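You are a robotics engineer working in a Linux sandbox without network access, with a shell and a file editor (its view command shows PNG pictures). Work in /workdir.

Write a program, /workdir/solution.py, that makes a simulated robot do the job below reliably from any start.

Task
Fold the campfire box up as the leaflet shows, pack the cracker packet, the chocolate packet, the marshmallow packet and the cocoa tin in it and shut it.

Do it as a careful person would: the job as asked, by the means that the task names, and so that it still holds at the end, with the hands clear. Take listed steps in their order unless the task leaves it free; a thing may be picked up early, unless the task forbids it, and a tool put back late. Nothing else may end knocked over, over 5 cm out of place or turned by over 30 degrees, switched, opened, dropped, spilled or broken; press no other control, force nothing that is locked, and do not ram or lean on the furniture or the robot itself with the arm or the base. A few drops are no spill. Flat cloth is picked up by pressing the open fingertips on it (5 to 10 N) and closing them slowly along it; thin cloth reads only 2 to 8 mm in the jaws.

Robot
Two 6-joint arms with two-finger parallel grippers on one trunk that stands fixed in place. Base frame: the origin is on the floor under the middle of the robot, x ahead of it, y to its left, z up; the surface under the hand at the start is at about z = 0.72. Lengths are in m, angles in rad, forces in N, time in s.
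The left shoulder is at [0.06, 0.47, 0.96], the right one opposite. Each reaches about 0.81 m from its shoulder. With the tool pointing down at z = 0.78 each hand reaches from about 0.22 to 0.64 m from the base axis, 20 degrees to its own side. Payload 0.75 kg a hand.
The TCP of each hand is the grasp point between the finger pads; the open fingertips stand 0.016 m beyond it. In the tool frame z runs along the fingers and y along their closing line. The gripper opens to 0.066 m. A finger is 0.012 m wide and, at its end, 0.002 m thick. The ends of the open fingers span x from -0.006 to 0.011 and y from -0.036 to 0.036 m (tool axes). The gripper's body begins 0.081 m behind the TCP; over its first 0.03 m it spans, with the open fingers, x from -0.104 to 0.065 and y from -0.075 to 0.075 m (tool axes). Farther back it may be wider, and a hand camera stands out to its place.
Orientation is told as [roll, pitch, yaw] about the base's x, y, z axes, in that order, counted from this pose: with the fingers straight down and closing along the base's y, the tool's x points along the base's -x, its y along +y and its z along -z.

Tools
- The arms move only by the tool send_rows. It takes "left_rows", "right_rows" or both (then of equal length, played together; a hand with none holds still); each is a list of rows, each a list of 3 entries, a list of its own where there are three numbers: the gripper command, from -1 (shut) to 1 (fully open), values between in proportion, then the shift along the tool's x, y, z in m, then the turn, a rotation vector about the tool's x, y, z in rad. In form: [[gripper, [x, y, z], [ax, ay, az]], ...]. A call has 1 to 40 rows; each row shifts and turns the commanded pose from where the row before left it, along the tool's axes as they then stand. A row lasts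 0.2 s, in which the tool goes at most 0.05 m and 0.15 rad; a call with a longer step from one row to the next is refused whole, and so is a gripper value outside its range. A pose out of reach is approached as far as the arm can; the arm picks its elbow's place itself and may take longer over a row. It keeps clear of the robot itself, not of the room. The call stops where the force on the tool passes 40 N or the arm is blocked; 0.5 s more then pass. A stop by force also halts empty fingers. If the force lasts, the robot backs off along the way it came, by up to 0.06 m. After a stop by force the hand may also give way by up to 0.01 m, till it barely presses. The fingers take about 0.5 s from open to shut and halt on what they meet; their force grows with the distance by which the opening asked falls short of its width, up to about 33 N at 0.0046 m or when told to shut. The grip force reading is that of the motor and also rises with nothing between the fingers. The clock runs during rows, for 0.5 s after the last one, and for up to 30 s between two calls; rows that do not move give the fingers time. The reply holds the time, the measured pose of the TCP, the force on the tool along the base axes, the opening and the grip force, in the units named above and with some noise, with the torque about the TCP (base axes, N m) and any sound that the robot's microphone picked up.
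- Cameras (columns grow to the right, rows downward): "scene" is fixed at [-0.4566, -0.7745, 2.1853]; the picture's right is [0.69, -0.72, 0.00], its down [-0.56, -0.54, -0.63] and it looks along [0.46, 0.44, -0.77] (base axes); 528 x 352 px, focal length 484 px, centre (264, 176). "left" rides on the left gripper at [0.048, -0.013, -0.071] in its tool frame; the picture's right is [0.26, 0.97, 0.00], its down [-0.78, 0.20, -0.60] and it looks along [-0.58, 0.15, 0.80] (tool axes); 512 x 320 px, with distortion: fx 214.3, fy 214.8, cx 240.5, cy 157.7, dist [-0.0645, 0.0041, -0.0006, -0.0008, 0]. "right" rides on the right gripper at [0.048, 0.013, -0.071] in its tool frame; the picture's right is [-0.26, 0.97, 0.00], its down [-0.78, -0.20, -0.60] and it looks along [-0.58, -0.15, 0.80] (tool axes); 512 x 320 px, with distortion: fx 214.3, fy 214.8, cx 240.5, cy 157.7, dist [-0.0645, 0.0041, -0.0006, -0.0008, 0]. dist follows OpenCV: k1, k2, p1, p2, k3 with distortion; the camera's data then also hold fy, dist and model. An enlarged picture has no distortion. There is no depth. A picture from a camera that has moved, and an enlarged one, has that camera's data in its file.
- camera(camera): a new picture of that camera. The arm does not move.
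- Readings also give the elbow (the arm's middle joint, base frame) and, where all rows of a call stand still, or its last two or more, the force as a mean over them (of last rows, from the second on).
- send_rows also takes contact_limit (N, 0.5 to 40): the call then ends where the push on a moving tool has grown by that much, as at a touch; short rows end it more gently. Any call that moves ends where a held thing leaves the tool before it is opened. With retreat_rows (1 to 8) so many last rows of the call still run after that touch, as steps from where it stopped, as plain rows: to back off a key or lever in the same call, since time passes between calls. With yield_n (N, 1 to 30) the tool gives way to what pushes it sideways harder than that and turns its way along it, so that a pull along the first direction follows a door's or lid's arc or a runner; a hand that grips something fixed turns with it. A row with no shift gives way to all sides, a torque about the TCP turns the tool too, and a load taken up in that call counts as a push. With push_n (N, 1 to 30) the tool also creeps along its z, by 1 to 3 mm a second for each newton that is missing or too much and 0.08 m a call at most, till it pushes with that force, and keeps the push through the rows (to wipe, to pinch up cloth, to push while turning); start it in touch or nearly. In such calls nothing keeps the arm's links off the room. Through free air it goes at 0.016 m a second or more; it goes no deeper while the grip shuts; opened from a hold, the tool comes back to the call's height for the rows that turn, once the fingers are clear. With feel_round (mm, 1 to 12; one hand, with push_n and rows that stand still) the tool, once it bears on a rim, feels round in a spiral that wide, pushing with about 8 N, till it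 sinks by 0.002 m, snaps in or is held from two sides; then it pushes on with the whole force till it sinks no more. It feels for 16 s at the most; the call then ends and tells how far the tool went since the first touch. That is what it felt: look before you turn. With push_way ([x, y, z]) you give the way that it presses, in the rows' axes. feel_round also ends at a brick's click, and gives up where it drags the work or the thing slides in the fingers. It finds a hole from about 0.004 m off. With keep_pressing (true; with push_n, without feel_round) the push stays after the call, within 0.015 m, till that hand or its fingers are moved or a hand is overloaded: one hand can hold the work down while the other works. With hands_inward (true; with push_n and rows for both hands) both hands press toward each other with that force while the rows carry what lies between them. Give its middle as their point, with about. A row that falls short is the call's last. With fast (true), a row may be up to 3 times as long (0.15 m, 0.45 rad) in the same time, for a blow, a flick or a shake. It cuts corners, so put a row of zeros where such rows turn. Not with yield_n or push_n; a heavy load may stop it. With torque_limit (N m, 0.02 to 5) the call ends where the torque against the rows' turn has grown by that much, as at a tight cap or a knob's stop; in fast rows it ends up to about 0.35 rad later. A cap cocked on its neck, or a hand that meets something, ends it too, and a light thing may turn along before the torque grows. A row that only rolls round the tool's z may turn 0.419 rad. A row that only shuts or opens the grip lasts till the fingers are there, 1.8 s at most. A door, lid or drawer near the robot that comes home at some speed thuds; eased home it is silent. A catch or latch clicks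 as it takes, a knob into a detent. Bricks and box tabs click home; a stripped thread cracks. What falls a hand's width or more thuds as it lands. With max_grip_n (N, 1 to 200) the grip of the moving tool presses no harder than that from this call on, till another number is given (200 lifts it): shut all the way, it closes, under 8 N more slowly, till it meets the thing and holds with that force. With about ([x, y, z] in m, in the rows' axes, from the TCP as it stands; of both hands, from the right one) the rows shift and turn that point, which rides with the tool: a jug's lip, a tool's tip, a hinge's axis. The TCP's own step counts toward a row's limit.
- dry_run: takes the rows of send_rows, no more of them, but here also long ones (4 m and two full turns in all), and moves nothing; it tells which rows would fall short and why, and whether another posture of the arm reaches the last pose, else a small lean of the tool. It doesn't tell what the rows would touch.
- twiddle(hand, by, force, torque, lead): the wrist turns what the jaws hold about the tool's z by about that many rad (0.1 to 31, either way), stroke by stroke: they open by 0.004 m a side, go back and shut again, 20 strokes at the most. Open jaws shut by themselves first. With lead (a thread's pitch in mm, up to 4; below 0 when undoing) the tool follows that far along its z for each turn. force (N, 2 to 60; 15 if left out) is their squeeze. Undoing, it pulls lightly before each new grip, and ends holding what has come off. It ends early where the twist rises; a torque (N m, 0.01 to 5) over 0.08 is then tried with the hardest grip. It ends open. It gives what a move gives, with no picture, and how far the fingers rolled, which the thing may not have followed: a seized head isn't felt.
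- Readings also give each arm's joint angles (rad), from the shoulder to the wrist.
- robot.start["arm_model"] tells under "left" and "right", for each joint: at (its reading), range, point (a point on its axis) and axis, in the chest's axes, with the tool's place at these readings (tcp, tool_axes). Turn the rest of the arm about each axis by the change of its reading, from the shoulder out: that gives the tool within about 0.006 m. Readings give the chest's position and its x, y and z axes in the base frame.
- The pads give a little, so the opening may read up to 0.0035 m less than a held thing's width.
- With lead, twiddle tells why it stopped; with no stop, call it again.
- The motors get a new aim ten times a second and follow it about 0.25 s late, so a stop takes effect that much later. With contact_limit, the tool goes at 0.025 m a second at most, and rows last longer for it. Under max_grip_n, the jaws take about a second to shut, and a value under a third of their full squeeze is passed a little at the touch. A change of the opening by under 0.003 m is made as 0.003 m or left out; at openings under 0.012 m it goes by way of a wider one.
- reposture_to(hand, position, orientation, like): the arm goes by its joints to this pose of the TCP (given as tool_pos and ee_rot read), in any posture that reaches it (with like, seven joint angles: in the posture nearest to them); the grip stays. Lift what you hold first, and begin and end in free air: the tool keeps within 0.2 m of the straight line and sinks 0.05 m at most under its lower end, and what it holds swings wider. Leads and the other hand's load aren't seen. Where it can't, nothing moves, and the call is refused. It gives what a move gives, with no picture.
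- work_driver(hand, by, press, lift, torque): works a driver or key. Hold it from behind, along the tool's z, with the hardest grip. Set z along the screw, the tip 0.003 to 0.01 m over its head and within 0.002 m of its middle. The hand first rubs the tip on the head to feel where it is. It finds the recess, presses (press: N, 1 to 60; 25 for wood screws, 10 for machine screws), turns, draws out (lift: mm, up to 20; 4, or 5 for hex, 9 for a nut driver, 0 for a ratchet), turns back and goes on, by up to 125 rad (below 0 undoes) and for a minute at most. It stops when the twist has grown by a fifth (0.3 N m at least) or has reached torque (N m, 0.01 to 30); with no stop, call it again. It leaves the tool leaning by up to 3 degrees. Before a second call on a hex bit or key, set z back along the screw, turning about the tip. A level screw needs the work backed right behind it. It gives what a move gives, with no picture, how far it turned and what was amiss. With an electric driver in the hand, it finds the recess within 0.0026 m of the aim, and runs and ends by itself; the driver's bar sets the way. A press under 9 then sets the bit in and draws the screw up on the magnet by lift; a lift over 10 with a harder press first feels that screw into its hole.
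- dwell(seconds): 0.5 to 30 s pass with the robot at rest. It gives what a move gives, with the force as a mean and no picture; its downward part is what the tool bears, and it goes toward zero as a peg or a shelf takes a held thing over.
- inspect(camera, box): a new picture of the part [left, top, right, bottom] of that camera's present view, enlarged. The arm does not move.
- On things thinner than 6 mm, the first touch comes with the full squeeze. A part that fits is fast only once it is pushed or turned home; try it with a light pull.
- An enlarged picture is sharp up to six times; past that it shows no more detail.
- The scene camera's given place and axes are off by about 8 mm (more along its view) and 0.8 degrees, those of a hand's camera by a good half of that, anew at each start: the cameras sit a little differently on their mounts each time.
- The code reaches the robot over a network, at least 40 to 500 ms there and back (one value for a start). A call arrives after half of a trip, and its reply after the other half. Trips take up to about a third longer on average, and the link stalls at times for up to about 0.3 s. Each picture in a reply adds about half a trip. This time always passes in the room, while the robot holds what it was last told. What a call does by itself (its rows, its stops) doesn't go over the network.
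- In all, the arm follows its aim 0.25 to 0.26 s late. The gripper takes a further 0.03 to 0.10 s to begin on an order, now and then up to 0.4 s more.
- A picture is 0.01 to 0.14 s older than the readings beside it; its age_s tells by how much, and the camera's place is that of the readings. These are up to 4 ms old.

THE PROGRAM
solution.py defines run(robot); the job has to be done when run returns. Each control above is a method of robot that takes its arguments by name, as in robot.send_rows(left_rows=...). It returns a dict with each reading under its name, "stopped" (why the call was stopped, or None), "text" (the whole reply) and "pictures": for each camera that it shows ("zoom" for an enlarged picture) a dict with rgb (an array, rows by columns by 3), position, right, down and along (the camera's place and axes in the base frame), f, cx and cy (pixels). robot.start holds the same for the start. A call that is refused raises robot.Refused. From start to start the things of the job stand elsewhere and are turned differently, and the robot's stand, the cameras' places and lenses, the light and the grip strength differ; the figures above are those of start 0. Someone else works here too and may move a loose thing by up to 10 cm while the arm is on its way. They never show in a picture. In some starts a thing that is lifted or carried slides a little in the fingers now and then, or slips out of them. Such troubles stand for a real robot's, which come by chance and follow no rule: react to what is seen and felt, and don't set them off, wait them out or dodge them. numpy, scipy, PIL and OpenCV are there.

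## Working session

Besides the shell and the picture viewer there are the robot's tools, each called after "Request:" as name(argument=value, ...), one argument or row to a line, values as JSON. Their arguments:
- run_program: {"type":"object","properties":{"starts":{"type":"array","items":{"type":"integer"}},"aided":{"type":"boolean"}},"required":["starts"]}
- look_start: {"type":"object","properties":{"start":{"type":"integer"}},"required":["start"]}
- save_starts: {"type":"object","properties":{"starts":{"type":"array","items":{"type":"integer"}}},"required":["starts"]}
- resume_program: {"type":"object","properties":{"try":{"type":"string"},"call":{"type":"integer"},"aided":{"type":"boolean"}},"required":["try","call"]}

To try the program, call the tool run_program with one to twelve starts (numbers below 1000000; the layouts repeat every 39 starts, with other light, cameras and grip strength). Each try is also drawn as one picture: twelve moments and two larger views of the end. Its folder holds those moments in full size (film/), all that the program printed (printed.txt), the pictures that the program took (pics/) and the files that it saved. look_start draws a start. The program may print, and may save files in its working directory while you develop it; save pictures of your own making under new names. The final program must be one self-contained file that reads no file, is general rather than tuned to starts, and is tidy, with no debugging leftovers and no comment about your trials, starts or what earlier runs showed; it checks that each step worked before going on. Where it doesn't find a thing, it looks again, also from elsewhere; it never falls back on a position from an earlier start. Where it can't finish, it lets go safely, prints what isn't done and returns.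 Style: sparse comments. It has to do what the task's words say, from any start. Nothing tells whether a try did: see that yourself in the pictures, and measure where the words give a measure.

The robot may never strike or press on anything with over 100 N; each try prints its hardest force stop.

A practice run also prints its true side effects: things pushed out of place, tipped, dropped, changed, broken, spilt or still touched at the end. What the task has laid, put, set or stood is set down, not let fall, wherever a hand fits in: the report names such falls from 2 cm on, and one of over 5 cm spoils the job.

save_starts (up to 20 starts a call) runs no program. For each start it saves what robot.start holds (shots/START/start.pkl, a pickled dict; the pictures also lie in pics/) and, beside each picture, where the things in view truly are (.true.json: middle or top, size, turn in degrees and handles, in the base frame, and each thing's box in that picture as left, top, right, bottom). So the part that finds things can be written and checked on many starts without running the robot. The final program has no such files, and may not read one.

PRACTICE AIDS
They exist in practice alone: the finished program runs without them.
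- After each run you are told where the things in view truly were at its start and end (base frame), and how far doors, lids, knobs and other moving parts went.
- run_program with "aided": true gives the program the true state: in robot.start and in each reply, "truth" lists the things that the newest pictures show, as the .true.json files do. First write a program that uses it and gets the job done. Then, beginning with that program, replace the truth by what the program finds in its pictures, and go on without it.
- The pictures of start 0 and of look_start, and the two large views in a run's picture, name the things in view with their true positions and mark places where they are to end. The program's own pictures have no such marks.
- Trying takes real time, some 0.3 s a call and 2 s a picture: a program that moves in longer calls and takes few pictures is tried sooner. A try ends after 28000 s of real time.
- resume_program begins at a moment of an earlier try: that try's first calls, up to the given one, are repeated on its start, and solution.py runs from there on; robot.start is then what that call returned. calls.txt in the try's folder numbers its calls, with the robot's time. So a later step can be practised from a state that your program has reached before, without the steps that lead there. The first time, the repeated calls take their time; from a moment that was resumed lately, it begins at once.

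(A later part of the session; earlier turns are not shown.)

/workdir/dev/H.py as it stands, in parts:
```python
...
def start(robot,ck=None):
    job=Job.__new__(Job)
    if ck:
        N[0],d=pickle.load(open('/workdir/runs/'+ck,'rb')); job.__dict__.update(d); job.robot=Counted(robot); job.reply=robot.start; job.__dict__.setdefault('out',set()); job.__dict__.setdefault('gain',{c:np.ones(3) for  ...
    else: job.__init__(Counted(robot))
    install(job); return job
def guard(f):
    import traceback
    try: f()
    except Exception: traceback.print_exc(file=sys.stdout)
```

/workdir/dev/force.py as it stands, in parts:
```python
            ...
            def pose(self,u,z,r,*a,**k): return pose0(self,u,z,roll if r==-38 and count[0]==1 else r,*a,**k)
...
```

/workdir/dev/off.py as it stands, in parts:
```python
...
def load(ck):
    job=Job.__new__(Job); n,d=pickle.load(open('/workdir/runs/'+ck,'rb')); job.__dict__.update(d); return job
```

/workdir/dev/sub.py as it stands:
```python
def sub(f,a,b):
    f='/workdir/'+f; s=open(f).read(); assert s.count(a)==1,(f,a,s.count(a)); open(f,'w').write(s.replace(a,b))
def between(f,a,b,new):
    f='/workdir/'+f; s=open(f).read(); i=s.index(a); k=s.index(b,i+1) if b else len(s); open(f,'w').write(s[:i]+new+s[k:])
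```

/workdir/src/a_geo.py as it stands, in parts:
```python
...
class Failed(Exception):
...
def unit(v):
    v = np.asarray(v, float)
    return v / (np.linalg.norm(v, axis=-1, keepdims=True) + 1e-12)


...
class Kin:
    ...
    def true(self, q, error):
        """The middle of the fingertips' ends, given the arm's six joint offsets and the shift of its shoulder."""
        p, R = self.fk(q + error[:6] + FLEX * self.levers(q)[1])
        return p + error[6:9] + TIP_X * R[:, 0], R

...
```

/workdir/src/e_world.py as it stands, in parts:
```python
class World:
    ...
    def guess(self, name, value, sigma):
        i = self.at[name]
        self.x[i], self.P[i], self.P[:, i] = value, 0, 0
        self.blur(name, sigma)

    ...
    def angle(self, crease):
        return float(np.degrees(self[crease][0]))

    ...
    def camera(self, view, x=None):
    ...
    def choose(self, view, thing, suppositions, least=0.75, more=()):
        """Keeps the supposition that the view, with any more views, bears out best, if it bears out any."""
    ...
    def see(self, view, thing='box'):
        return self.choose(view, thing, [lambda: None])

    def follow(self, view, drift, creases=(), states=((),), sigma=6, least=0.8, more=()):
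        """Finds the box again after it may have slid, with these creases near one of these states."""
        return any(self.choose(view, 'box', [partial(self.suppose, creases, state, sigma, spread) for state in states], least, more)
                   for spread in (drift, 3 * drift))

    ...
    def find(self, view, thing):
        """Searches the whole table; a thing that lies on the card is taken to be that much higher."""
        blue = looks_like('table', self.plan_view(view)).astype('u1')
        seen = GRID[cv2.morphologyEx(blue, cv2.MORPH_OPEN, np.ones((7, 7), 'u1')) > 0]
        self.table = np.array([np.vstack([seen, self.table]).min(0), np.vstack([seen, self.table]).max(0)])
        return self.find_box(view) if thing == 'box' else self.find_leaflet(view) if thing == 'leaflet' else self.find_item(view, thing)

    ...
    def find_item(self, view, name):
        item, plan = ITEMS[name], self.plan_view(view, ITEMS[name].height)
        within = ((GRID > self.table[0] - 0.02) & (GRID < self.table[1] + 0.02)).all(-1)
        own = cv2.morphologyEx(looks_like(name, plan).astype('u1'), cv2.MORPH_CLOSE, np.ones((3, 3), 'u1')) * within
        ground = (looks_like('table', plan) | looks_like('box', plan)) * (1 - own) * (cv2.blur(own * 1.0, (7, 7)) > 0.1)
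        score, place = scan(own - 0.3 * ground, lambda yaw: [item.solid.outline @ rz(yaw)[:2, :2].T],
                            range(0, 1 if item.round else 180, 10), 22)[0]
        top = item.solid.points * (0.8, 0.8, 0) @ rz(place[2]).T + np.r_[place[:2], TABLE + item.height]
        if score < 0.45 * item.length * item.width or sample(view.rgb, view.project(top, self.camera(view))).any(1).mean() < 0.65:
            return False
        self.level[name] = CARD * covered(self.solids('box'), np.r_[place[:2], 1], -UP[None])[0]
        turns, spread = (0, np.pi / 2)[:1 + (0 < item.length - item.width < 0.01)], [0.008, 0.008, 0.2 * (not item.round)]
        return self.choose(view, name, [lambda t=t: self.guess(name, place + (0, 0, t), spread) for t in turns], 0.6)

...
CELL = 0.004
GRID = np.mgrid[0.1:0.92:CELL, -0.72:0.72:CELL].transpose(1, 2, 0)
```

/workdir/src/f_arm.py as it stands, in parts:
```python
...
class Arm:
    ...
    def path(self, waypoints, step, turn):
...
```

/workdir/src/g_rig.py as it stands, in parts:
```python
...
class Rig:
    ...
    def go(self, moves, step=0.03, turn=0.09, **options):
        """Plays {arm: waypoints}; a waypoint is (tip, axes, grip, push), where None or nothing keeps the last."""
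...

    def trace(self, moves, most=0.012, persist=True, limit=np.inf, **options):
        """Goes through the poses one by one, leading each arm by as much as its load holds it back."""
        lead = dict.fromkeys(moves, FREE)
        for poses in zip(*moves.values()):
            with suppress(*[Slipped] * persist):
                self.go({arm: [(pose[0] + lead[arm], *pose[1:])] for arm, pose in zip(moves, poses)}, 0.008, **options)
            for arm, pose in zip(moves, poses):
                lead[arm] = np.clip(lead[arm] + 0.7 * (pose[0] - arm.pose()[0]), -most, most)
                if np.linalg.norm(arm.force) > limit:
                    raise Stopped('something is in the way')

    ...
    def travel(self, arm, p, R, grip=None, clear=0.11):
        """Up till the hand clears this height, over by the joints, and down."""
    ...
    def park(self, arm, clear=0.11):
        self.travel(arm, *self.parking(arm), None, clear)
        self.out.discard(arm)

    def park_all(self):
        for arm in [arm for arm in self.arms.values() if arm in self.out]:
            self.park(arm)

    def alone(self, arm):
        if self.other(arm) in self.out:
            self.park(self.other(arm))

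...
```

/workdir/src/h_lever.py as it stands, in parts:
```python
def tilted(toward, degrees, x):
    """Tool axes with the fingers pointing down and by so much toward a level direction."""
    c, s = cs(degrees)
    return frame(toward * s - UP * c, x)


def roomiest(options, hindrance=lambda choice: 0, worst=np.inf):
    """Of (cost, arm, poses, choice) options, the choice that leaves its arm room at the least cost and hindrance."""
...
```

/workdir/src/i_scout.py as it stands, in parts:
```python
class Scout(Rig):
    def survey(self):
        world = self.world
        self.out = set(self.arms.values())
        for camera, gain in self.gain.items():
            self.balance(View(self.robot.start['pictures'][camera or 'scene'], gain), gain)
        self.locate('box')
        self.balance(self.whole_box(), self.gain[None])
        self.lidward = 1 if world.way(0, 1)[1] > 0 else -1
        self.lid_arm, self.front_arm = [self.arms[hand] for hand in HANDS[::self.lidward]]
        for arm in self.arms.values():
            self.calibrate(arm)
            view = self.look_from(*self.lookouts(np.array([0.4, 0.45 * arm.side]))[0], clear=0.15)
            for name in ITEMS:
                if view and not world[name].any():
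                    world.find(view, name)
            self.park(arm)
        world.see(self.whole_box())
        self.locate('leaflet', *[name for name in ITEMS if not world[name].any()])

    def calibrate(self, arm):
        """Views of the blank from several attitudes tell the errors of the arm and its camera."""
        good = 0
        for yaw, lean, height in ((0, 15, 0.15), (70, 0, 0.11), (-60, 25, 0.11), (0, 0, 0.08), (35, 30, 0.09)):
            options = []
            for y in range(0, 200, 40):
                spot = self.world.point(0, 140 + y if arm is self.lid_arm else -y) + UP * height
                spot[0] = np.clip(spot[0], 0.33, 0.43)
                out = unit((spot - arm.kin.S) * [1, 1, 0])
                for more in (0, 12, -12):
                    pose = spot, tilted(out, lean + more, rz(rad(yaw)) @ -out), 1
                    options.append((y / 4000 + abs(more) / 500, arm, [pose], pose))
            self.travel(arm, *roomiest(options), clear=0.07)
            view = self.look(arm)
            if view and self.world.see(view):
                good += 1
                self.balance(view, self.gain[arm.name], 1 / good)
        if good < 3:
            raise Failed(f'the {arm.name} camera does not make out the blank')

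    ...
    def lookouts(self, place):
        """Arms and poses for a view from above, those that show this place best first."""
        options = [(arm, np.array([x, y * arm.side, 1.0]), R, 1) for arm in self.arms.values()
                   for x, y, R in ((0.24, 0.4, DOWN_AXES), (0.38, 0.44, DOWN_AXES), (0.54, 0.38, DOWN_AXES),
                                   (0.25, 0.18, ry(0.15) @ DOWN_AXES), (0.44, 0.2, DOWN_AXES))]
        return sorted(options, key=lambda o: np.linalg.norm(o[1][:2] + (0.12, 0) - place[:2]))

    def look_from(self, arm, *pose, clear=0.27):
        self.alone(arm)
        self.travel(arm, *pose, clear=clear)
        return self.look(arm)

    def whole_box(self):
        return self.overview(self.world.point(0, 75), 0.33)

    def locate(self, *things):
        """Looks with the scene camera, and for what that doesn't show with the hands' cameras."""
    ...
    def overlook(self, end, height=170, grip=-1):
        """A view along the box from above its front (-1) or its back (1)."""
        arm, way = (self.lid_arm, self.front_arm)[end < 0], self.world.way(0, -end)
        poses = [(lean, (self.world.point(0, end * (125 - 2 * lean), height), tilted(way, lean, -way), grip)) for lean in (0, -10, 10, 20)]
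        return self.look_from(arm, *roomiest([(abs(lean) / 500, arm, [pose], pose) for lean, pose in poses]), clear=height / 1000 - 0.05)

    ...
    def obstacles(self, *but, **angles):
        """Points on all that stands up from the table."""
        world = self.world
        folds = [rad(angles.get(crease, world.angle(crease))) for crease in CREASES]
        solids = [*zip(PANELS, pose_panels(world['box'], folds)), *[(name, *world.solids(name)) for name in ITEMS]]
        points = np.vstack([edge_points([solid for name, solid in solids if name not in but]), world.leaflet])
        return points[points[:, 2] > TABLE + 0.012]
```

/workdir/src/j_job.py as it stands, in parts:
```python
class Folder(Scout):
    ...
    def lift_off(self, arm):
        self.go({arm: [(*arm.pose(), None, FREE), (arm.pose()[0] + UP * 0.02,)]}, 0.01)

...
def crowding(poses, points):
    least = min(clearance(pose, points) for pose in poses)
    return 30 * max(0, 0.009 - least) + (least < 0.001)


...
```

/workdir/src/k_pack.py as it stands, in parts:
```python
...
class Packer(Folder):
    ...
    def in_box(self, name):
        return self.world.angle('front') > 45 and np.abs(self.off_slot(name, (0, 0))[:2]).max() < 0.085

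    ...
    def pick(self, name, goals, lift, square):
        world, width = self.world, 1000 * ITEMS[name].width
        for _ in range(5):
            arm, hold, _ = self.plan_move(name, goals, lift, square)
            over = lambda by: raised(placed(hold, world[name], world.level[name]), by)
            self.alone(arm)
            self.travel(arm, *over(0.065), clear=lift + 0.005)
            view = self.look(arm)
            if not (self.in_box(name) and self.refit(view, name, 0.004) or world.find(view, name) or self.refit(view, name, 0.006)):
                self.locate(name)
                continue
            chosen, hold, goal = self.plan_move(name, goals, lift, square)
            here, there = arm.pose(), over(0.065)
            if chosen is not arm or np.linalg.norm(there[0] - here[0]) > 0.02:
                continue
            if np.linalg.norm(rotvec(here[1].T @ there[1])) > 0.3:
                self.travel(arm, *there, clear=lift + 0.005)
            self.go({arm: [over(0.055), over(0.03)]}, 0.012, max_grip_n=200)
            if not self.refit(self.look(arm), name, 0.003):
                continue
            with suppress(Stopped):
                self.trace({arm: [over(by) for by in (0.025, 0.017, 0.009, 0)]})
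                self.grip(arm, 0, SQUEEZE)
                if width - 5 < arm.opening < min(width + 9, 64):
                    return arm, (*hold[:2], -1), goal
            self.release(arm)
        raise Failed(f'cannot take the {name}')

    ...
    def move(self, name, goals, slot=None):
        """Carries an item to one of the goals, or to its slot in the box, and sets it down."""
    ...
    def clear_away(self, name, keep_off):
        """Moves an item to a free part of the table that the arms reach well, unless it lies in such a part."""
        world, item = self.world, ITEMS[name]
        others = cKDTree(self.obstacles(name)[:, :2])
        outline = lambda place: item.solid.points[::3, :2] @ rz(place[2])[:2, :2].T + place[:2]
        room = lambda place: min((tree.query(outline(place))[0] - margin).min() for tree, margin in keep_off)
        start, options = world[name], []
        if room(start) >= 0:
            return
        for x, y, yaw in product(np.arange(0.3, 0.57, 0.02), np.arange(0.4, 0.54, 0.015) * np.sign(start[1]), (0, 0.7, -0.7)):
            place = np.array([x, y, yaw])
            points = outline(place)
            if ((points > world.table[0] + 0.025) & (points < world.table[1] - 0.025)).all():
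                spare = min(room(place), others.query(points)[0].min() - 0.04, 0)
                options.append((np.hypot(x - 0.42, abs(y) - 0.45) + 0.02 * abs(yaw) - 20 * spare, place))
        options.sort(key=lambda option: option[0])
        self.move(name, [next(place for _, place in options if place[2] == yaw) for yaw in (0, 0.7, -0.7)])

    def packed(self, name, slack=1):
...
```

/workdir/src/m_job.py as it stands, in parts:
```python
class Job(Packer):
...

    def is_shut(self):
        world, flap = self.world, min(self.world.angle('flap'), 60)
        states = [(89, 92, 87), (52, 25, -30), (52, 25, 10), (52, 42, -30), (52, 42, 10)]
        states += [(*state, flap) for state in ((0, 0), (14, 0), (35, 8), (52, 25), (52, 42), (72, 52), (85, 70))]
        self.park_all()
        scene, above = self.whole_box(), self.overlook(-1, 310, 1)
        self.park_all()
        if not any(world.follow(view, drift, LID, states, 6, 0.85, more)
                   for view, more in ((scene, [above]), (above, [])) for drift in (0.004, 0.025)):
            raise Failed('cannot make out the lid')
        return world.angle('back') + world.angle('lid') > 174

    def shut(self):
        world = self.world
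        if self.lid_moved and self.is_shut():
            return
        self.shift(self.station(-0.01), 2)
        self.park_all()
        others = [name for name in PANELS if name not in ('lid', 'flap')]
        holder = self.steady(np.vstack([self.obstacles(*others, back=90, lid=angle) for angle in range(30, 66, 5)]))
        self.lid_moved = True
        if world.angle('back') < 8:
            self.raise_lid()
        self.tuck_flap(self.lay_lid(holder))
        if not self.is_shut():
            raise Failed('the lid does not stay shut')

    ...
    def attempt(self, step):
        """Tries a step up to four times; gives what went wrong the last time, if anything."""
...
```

View /tmp/a.png

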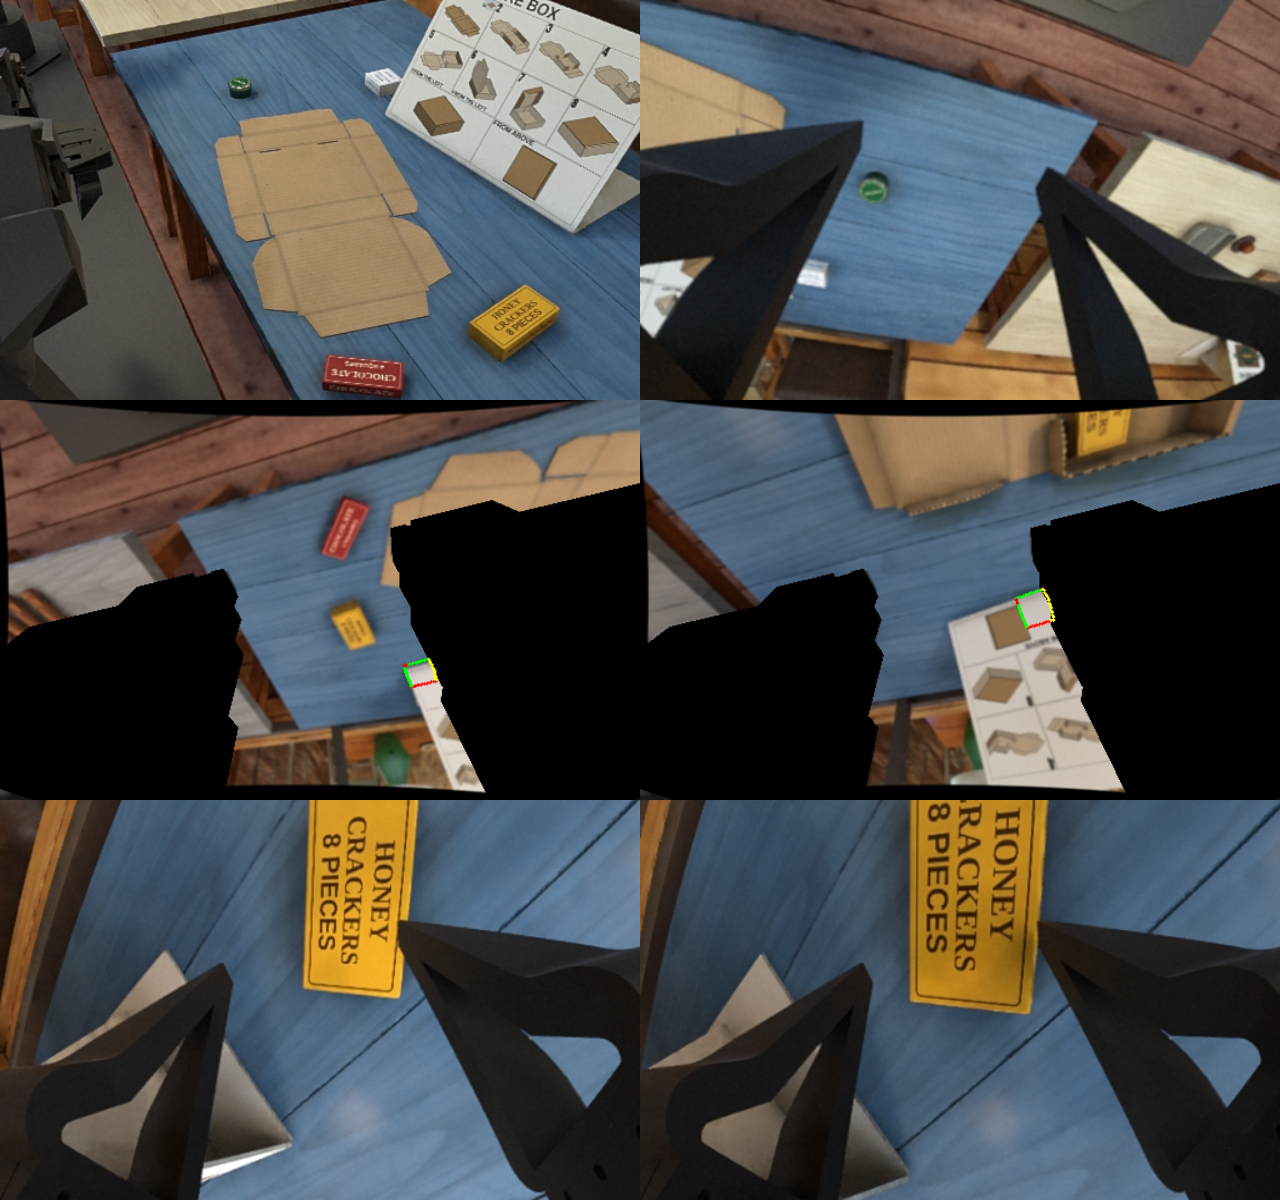

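```bash
cd /workdir
python - <<'EOF'
import json,glob,re,collections
for n in range(1001,1040):
    T={}
    for f in glob.glob(f'shots/{n}/**/*.true.json',recursive=True):
        d=json.load(open(f)); d=d if isinstance(d,list) else d.get('things',d)
        for t in d: T[t['name']]=t
    o=[f"{k[:4]}({t['centre'][0]:.2f},{t['centre'][1]:.2f},{t['yaw']:.0f})" for k,t in T.items() if ('packet' in k or 'tin' in k.split()) and t['centre'][0]>0.62]
    if o: print(n,n%39,*o)
S=collections.defaultdict(list)
for f in glob.glob('runs/10[12]_*/out.txt')+glob.glob('runs/09[46]_*/out.txt'):
    for l in open(f):
        if 'CHECKPOINT survey' in l: break
        m=re.search(r'VIEW \d+ (\w+) (ok|BAD) n(\d+) ([\d.]+) (\w+) (packet|tin) err\[(\S+) (\S+)',l)
        if m and (float(m[4])<0.85 or abs(float(m[7]))+abs(float(m[8]))>25 or m[2]=='BAD'): print(f.split('/')[1],l.strip()[:70])
EOF
grep -B12 "trouble fill" runs/102_start427/out.txt | cut -c1-100
```

```text
1002 27 mars(0.72,0.23,90)
1006 31 choc(0.64,-0.23,-137)
1008 33 mars(0.69,0.31,-101)
1010 35 choc(0.62,-0.24,32)
1012 37 crac(0.69,-0.37,-124)
1020 6 coco(0.62,0.28,-95)
1021 7 crac(0.66,-0.30,116)
1022 8 crac(0.72,-0.28,130)
1023 9 mars(0.64,0.29,155)
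1024 10 crac(0.68,-0.34,48)
1027 13 crac(0.64,-0.33,53) mars(0.66,0.34,-101)
1029 15 mars(0.68,0.36,122)
1034 20 crac(0.69,-0.32,-157)
1035 21 crac(0.68,-0.37,39)
1039 25 crac(0.65,-0.27,-175) mars(0.66,0.47,42)
101_start1016 VIEW 34 right BAD n24 0.38 cracker packet err[-580 298 52] |  b[4 1 -0
101_start422 VIEW 21 left BAD n18 0.28 marshmallow packet err[-597 -213 -1] |  b[-3
102_start1002 VIEW 21 left ok n42 0.78 cocoa tin err[4 3 63] |  b[3 5 0]
102_start1002 VIEW 34 right ok n29 0.60 marshmallow packet err[27 -477 9] |  b[-3 0 
101_start1005 VIEW 21 left ok n68 1.00 marshmallow packet err[-17 14 2] |  b[11 -7 -
101_start1005 VIEW 21 left ok n48 0.89 cocoa tin err[-15 13 74] |  b[13 -7 -0]
101_start1070 VIEW 21 left BAD n21 0.31 marshmallow packet err[-367 -191 -79] |  b[1
101_start1070 VIEW 34 right ok n25 0.76 marshmallow packet err[392 -425 -88] |  b[6 
102_start1031 VIEW 21 left ok n42 0.78 cocoa tin err[-6 -7 -25] |  b[15 8 1]
101_start1031 VIEW 21 left ok n38 0.70 cocoa tin err[-6 -10 -25] |  b[16 8 1]
101_start428 VIEW 21 left ok n45 0.83 cocoa tin err[9 2 -67] |  b[5 -0 0]
102_start1070 VIEW 34 right ok n24 0.73 marshmallow packet err[391 -424 -87] |  b[6 
102_start1037 VIEW 37 scene ok n43 0.80 cocoa tin err[-4 6 47] |  b[1 -2 -1]
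094_start413 VIEW 34 right ok n25 0.64 marshmallow packet err[204 -446 -63] |  b[7 
096_start420 VIEW 21 left ok n68 1.00 marshmallow packet err[-19 10 1] |  b[15 -5 -
096_start420 VIEW 21 left ok n45 0.83 cocoa tin err[-18 10 74] |  b[16 -4 -0]
096_start396 VIEW 21 left BAD n35 0.37 cracker packet err[-589 322 29] |  b[7 0 -0]
096_start396 VIEW 21 left ok n35 0.65 cocoa tin err[-7 4 -85] |  b[9 1 -1]
094_start396 VIEW 21 left BAD n36 0.38 cracker packet err[-589 322 29] |  b[7 0 -0]
094_start396 VIEW 21 left ok n39 0.72 cocoa tin err[-7 4 -85] |  b[9 1 -1]
096_start422 VIEW 21 left BAD n21 0.31 marshmallow packet err[-597 -213 -1] |  b[-2
096_start422 VIEW 53 left BAD n15 0.24 marshmallow packet err[-597 -213 -1] |  b[-1
096_start422 VIEW 85 left BAD n38 0.40 cracker packet err[-446 522 38] |  b[-1 1 0]
096_start422 VIEW 85 left BAD n18 0.28 marshmallow packet err[-597 -213 -1] |  b[-1
096_start422 VIEW 117 left BAD n11 0.19 marshmallow packet err[-597 -213 -1] |  b[-
096_start414 VIEW 21 left BAD n29 0.52 chocolate packet err[-405 446 -59] |  b[-3 1
096_start414 VIEW 34 right ok n77 0.82 cracker packet err[-14 4 1] |  b[3 3 0]
096_start414 VIEW 37 scene ok n43 0.80 cocoa tin err[-2 -1 -13] |  b[4 4 0]
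094_start414 VIEW 21 left BAD n34 0.60 chocolate packet err[-405 446 -59] |  b[-3 1
094_start414 VIEW 34 right ok n79 0.84 cracker packet err[-6 -2 0] |  b[4 3 0]
094_start414 VIEW 37 scene ok n43 0.80 cocoa tin err[-2 -5 -13] |  b[7 7 1]
094_start412 VIEW 21 left BAD n31 0.43 chocolate packet err[-373 282 19] |  b[-10 -
094_start412 VIEW 21 left ok n56 0.82 marshmallow packet err[8 1 1] |  b[-8 -1 -0]
094_start417 VIEW 21 left ok n24 0.77 marshmallow packet err[70 -85 -79] |  b[0 11 
094_start417 VIEW 21 left ok n36 0.67 cocoa tin err[-2 10 63] |  b[-1 11 -0]
#1078 grip A[-42.7 4.0] B[-21.4 19.4] o26.3 S0 Fz16 iw=90 lbe=86 lf=63 llw=94 ls=90 rbe=90 rlw=141 r
#1079 2166 move l A[-42.7 4.1 36.1] B[-21.7 19.4] o26.0 S0 F[5 1 17] T-0.33 iw=90 lbe=86 lf=63 llw=9
#1080 grip A[-42.1 3.9] B[-25.8 15.7] o20.1 S0 Fz15 iw=90 lbe=86 lf=63 llw=94 ls=90 rbe=90 rlw=152 r
#1082 2193 let_go l A[-40.7 4.4 14.0] B[22.2 20.1] o64.8 S0 F[-2 -2 12] T-0.14 lbe=86 lf=63 llw=94 l
#1083 2195 let_go l A[-36.9 24.0 14.0] B[26.9 39.8] o65.7 S0 F[-1 -0 -6] T0.22 lbe=86 lf=63 llw=94 l
#1084 2198 travel:fold l[75 235 64] e[1.4 0.1 1.3] F[2 -0 3] o66 lbe=86 lf=63 llw=94 ls=90 rbe=90 rf
  VIEW 1085 left ok n68 0.94 front=90 top=90 inner=89 flap=62 ls=82 lfe=90 lbe=90 lw=91 rs=90 rfe=90
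CHECKPOINT crease_lid 1085
NOTE real 10:05:15 clock 2198
#1086 2206 travel:park l[-88 593 211] e[-0.1 1.6 1.2] F[5 2 0] o66 fw=89 iw=90 lbe=86 lf=63 lfe=90 l
#1087 2212 travel:pick r[292 -360 81] e[1.6 -2.0 -1.3] F[3 1 2] o66 fw=89 iw=90 lf=63 llw=94 rfe=90 
  VIEW 1088 right ok n52 1.00 cracker packet err[-7 -1 -0] | fw=89 iw=90 lf=63 llw=94 rfe=90 rs=90 w
NOTE trouble fill Failed('no pose within reach')
```

```bash
cd /workdir; cat > /tmp/e.py <<'EOF'
import sys; sys.path.insert(0,'dev')
from sub import *
between('src/m_job.py','    def is_shut(self):','    def shut(self):','''    def is_shut(self):
        world, flap = self.world, min(self.world.angle('flap'), 60)
        states = [(88, 92, 87), (52, 25, -30), (52, 25, 10), (52, 42, -30), (52, 42, 10)]
        states += [(*state, flap) for state in ((0, 0), (14, 0), (35, 8), (52, 25), (52, 42), (72, 52), (85, 70))]
        self.park_all()
        scene, above = self.whole_box(), self.overlook(-1, 310, 1)
        self.park_all()
        if not (world.follow(scene, 0.004, LID, states[:1], 1.2, 0.94, [above])
                or any(world.follow(view, drift, LID, states, 6, 0.85, more)
                       for view, more in ((scene, [above]), (above, [])) for drift in (0.004, 0.025))):
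            raise Failed('cannot make out the lid')
        return world.angle('back') + world.angle('lid') > 174

''')
between('src/i_scout.py','''        for arm in self.arms.values():
            self.calibrate(arm)''','    def calibrate(','''        views = []
        for arm in self.arms.values():
            self.calibrate(arm)
            views.append(self.look_from(*self.lookouts(np.array([0.4, 0.45 * arm.side]))[0], clear=0.15))
            self.park(arm)
        world.see(self.whole_box())
        self.locate('leaflet')
        for name in ITEMS:
            if not any(view and world.find(view, name) for view in views):
                self.locate(name)

''')
sub('src/e_world.py','''        within = ((GRID >''','''        if len(self.leaflet):
            eye = self.camera(view)[0]
            hidden = eye + (self.leaflet - eye) * (eye[2] - TABLE - item.height) / (eye[2] - self.leaflet[:, 2:]).clip(0.01)
            cv2.fillConvexPoly(plan, cv2.convexHull(np.int32((hidden[:, 1::-1] - GRID[0, 0, ::-1]) / CELL + 0.5)), (0, 0, 0))
        within = ((GRID >''')
sub('src/e_world.py','''        return self.choose(view, name, [lambda t=t: self.guess(name, place + (0, 0, t), spread) for t in turns], 0.6)''',
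'''        return self.choose(view, name, [partial(self.guess, name, place + (0, 0, t), spread) for t in turns], 0.6 if item.round else 0.7)''')
sub('src/g_rig.py','limit=np.inf, **options','limit=np.inf, above=np.inf, **options')
sub('src/g_rig.py','''> limit:''','''> limit or arm.pose()[0][2] - pose[0][2] > above:''')
sub('src/k_pack.py','''for by in (0.025, 0.017, 0.009, 0)]})''','''for by in (0.03, 0.029, 0.024, 0.017, 0.009, 0)]}, above=0.007)''')
sub('src/k_pack.py','''        self.move(name, [next(place for _, place in options if place[2] == yaw) for yaw in (0, 0.7, -0.7)])
''','''        goals = [next(place for _, place in options if place[2] == yaw) for yaw in (0, 0.7, -0.7)]
        for _ in range(2):
            with suppress(Failed):
                return self.move(name, goals)
            if not self.in_box(name):
                self.rake(name, goals[0])
        self.move(name, goals)

    def rake(self, name, goal):
        """Slides an item that cannot be taken where it lies toward the goal, under the shut fingertips."""
        world = self.world
        arm, avoid = self.arms[HANDS[int(world[name][1] < 0)]], self.obstacles(name)
        top = np.r_[world[name][:2], TABLE + world.level[name] + ITEMS[name].height]
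        out, way = unit((top - arm.kin.S) * [1, 1, 0]), 0.07 * unit(np.r_[goal[:2] - top[:2], 0])
        paths = [(lean / 1000 + abs(swing) / 2000, [(top + way * t, tilted(rz(rad(swing)) @ out, lean, -out), -1) for t in (0.1, 1)])
                 for lean in (10, 25, 40, 48, 55) for swing in (0, 25, -25)]
        (p, R, _), end = roomiest([(cost, arm, path, path) for cost, path in paths], lambda path: crowding(path, avoid), 0.5)
        self.alone(arm)
        self.travel(arm, p + UP * 0.02, R, -1)
        self.go({arm: [(p, R, -1, -UP * 5), end]}, 0.005)
        self.lift_off(arm)
        world.guess(name, world[name] + way, 0.01)
        self.locate(name)
''')
EOF
python /tmp/e.py
cat > solution.py <<'EOF'
import sys,os; sys.path.insert(0,'/workdir/dev')
import H
from H import *
def run(robot):
    j=start(robot); guard(lambda:job(j))
def job(j):
    print('NOTE survey',j.attempt(Job.survey)); w=j.world
    for n in ITEMS: print('NOTE item',n,w[n].round(3),(np.array(H.TR[n]['centre'][:2])-w[n][:2]).round(3) if n in H.TR else '')
    far=max(ITEMS,key=lambda n:w[n][0]); side=np.sign(w[far][1])
    j.clear_away(far,[(cKDTree([w[far][:2]]),0.07)])
    print('NOTE moved',far,w[far].round(3))
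    far=max((n for n in ITEMS if n!=far),key=lambda n:w[n][0]); was=w[far]
    j.rake(far,np.array([0.35,0.5*np.sign(was[1])])); print('NOTE raked',far,was.round(3),w[far].round(3))
    j.park_all()
EOF
python - <<'EOF'
import sys; sys.path.insert(0,'/workdir/dev')
from off import *
j=load('102_start1061/ck_crease_lid.pkl'); w=j.world
for n,pl in (('cracker packet',(0.747,-0.268,rad(129))),('cracker packet',(0.79,-0.3,rad(129))),('cracker packet',(0.82,-0.37,rad(90))),('marshmallow packet',(0.78,0.27,0)),('marshmallow packet',(0.81,0.33,0)),('chocolate packet',(0.76,-0.25,1.5))):
    x=w.x.copy(); w.x[w.at[n]]=pl; got=[]
    j.alone=lambda a:None; j.travel=lambda arm,p,R,g:got.append((p.round(3),R[:,2].round(2))); j.go=lambda *a:None; j.lift_off=j.locate=lambda a:None
    try: j.rake(n,np.array([0.42,0.45*np.sign(pl[1])])); print(n,pl,got)
    except Failed as e: print(n,pl,e)
    w.x=x
EOF
```

```text
cracker packet (0.747, -0.268, np.float64(2.251474735072685)) [(array([ 0.741, -0.271,  0.768]), array([ 0.81, -0.12, -0.57]))]
cracker packet (0.79, -0.3, np.float64(2.251474735072685)) no pose within reach
cracker packet (0.82, -0.37, np.float64(1.5707963267948966)) no pose within reach
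marshmallow packet (0.78, 0.27, 0) no pose within reach
marshmallow packet (0.81, 0.33, 0) no pose within reach
chocolate packet (0.76, -0.25, 1.5) no pose within reach
```

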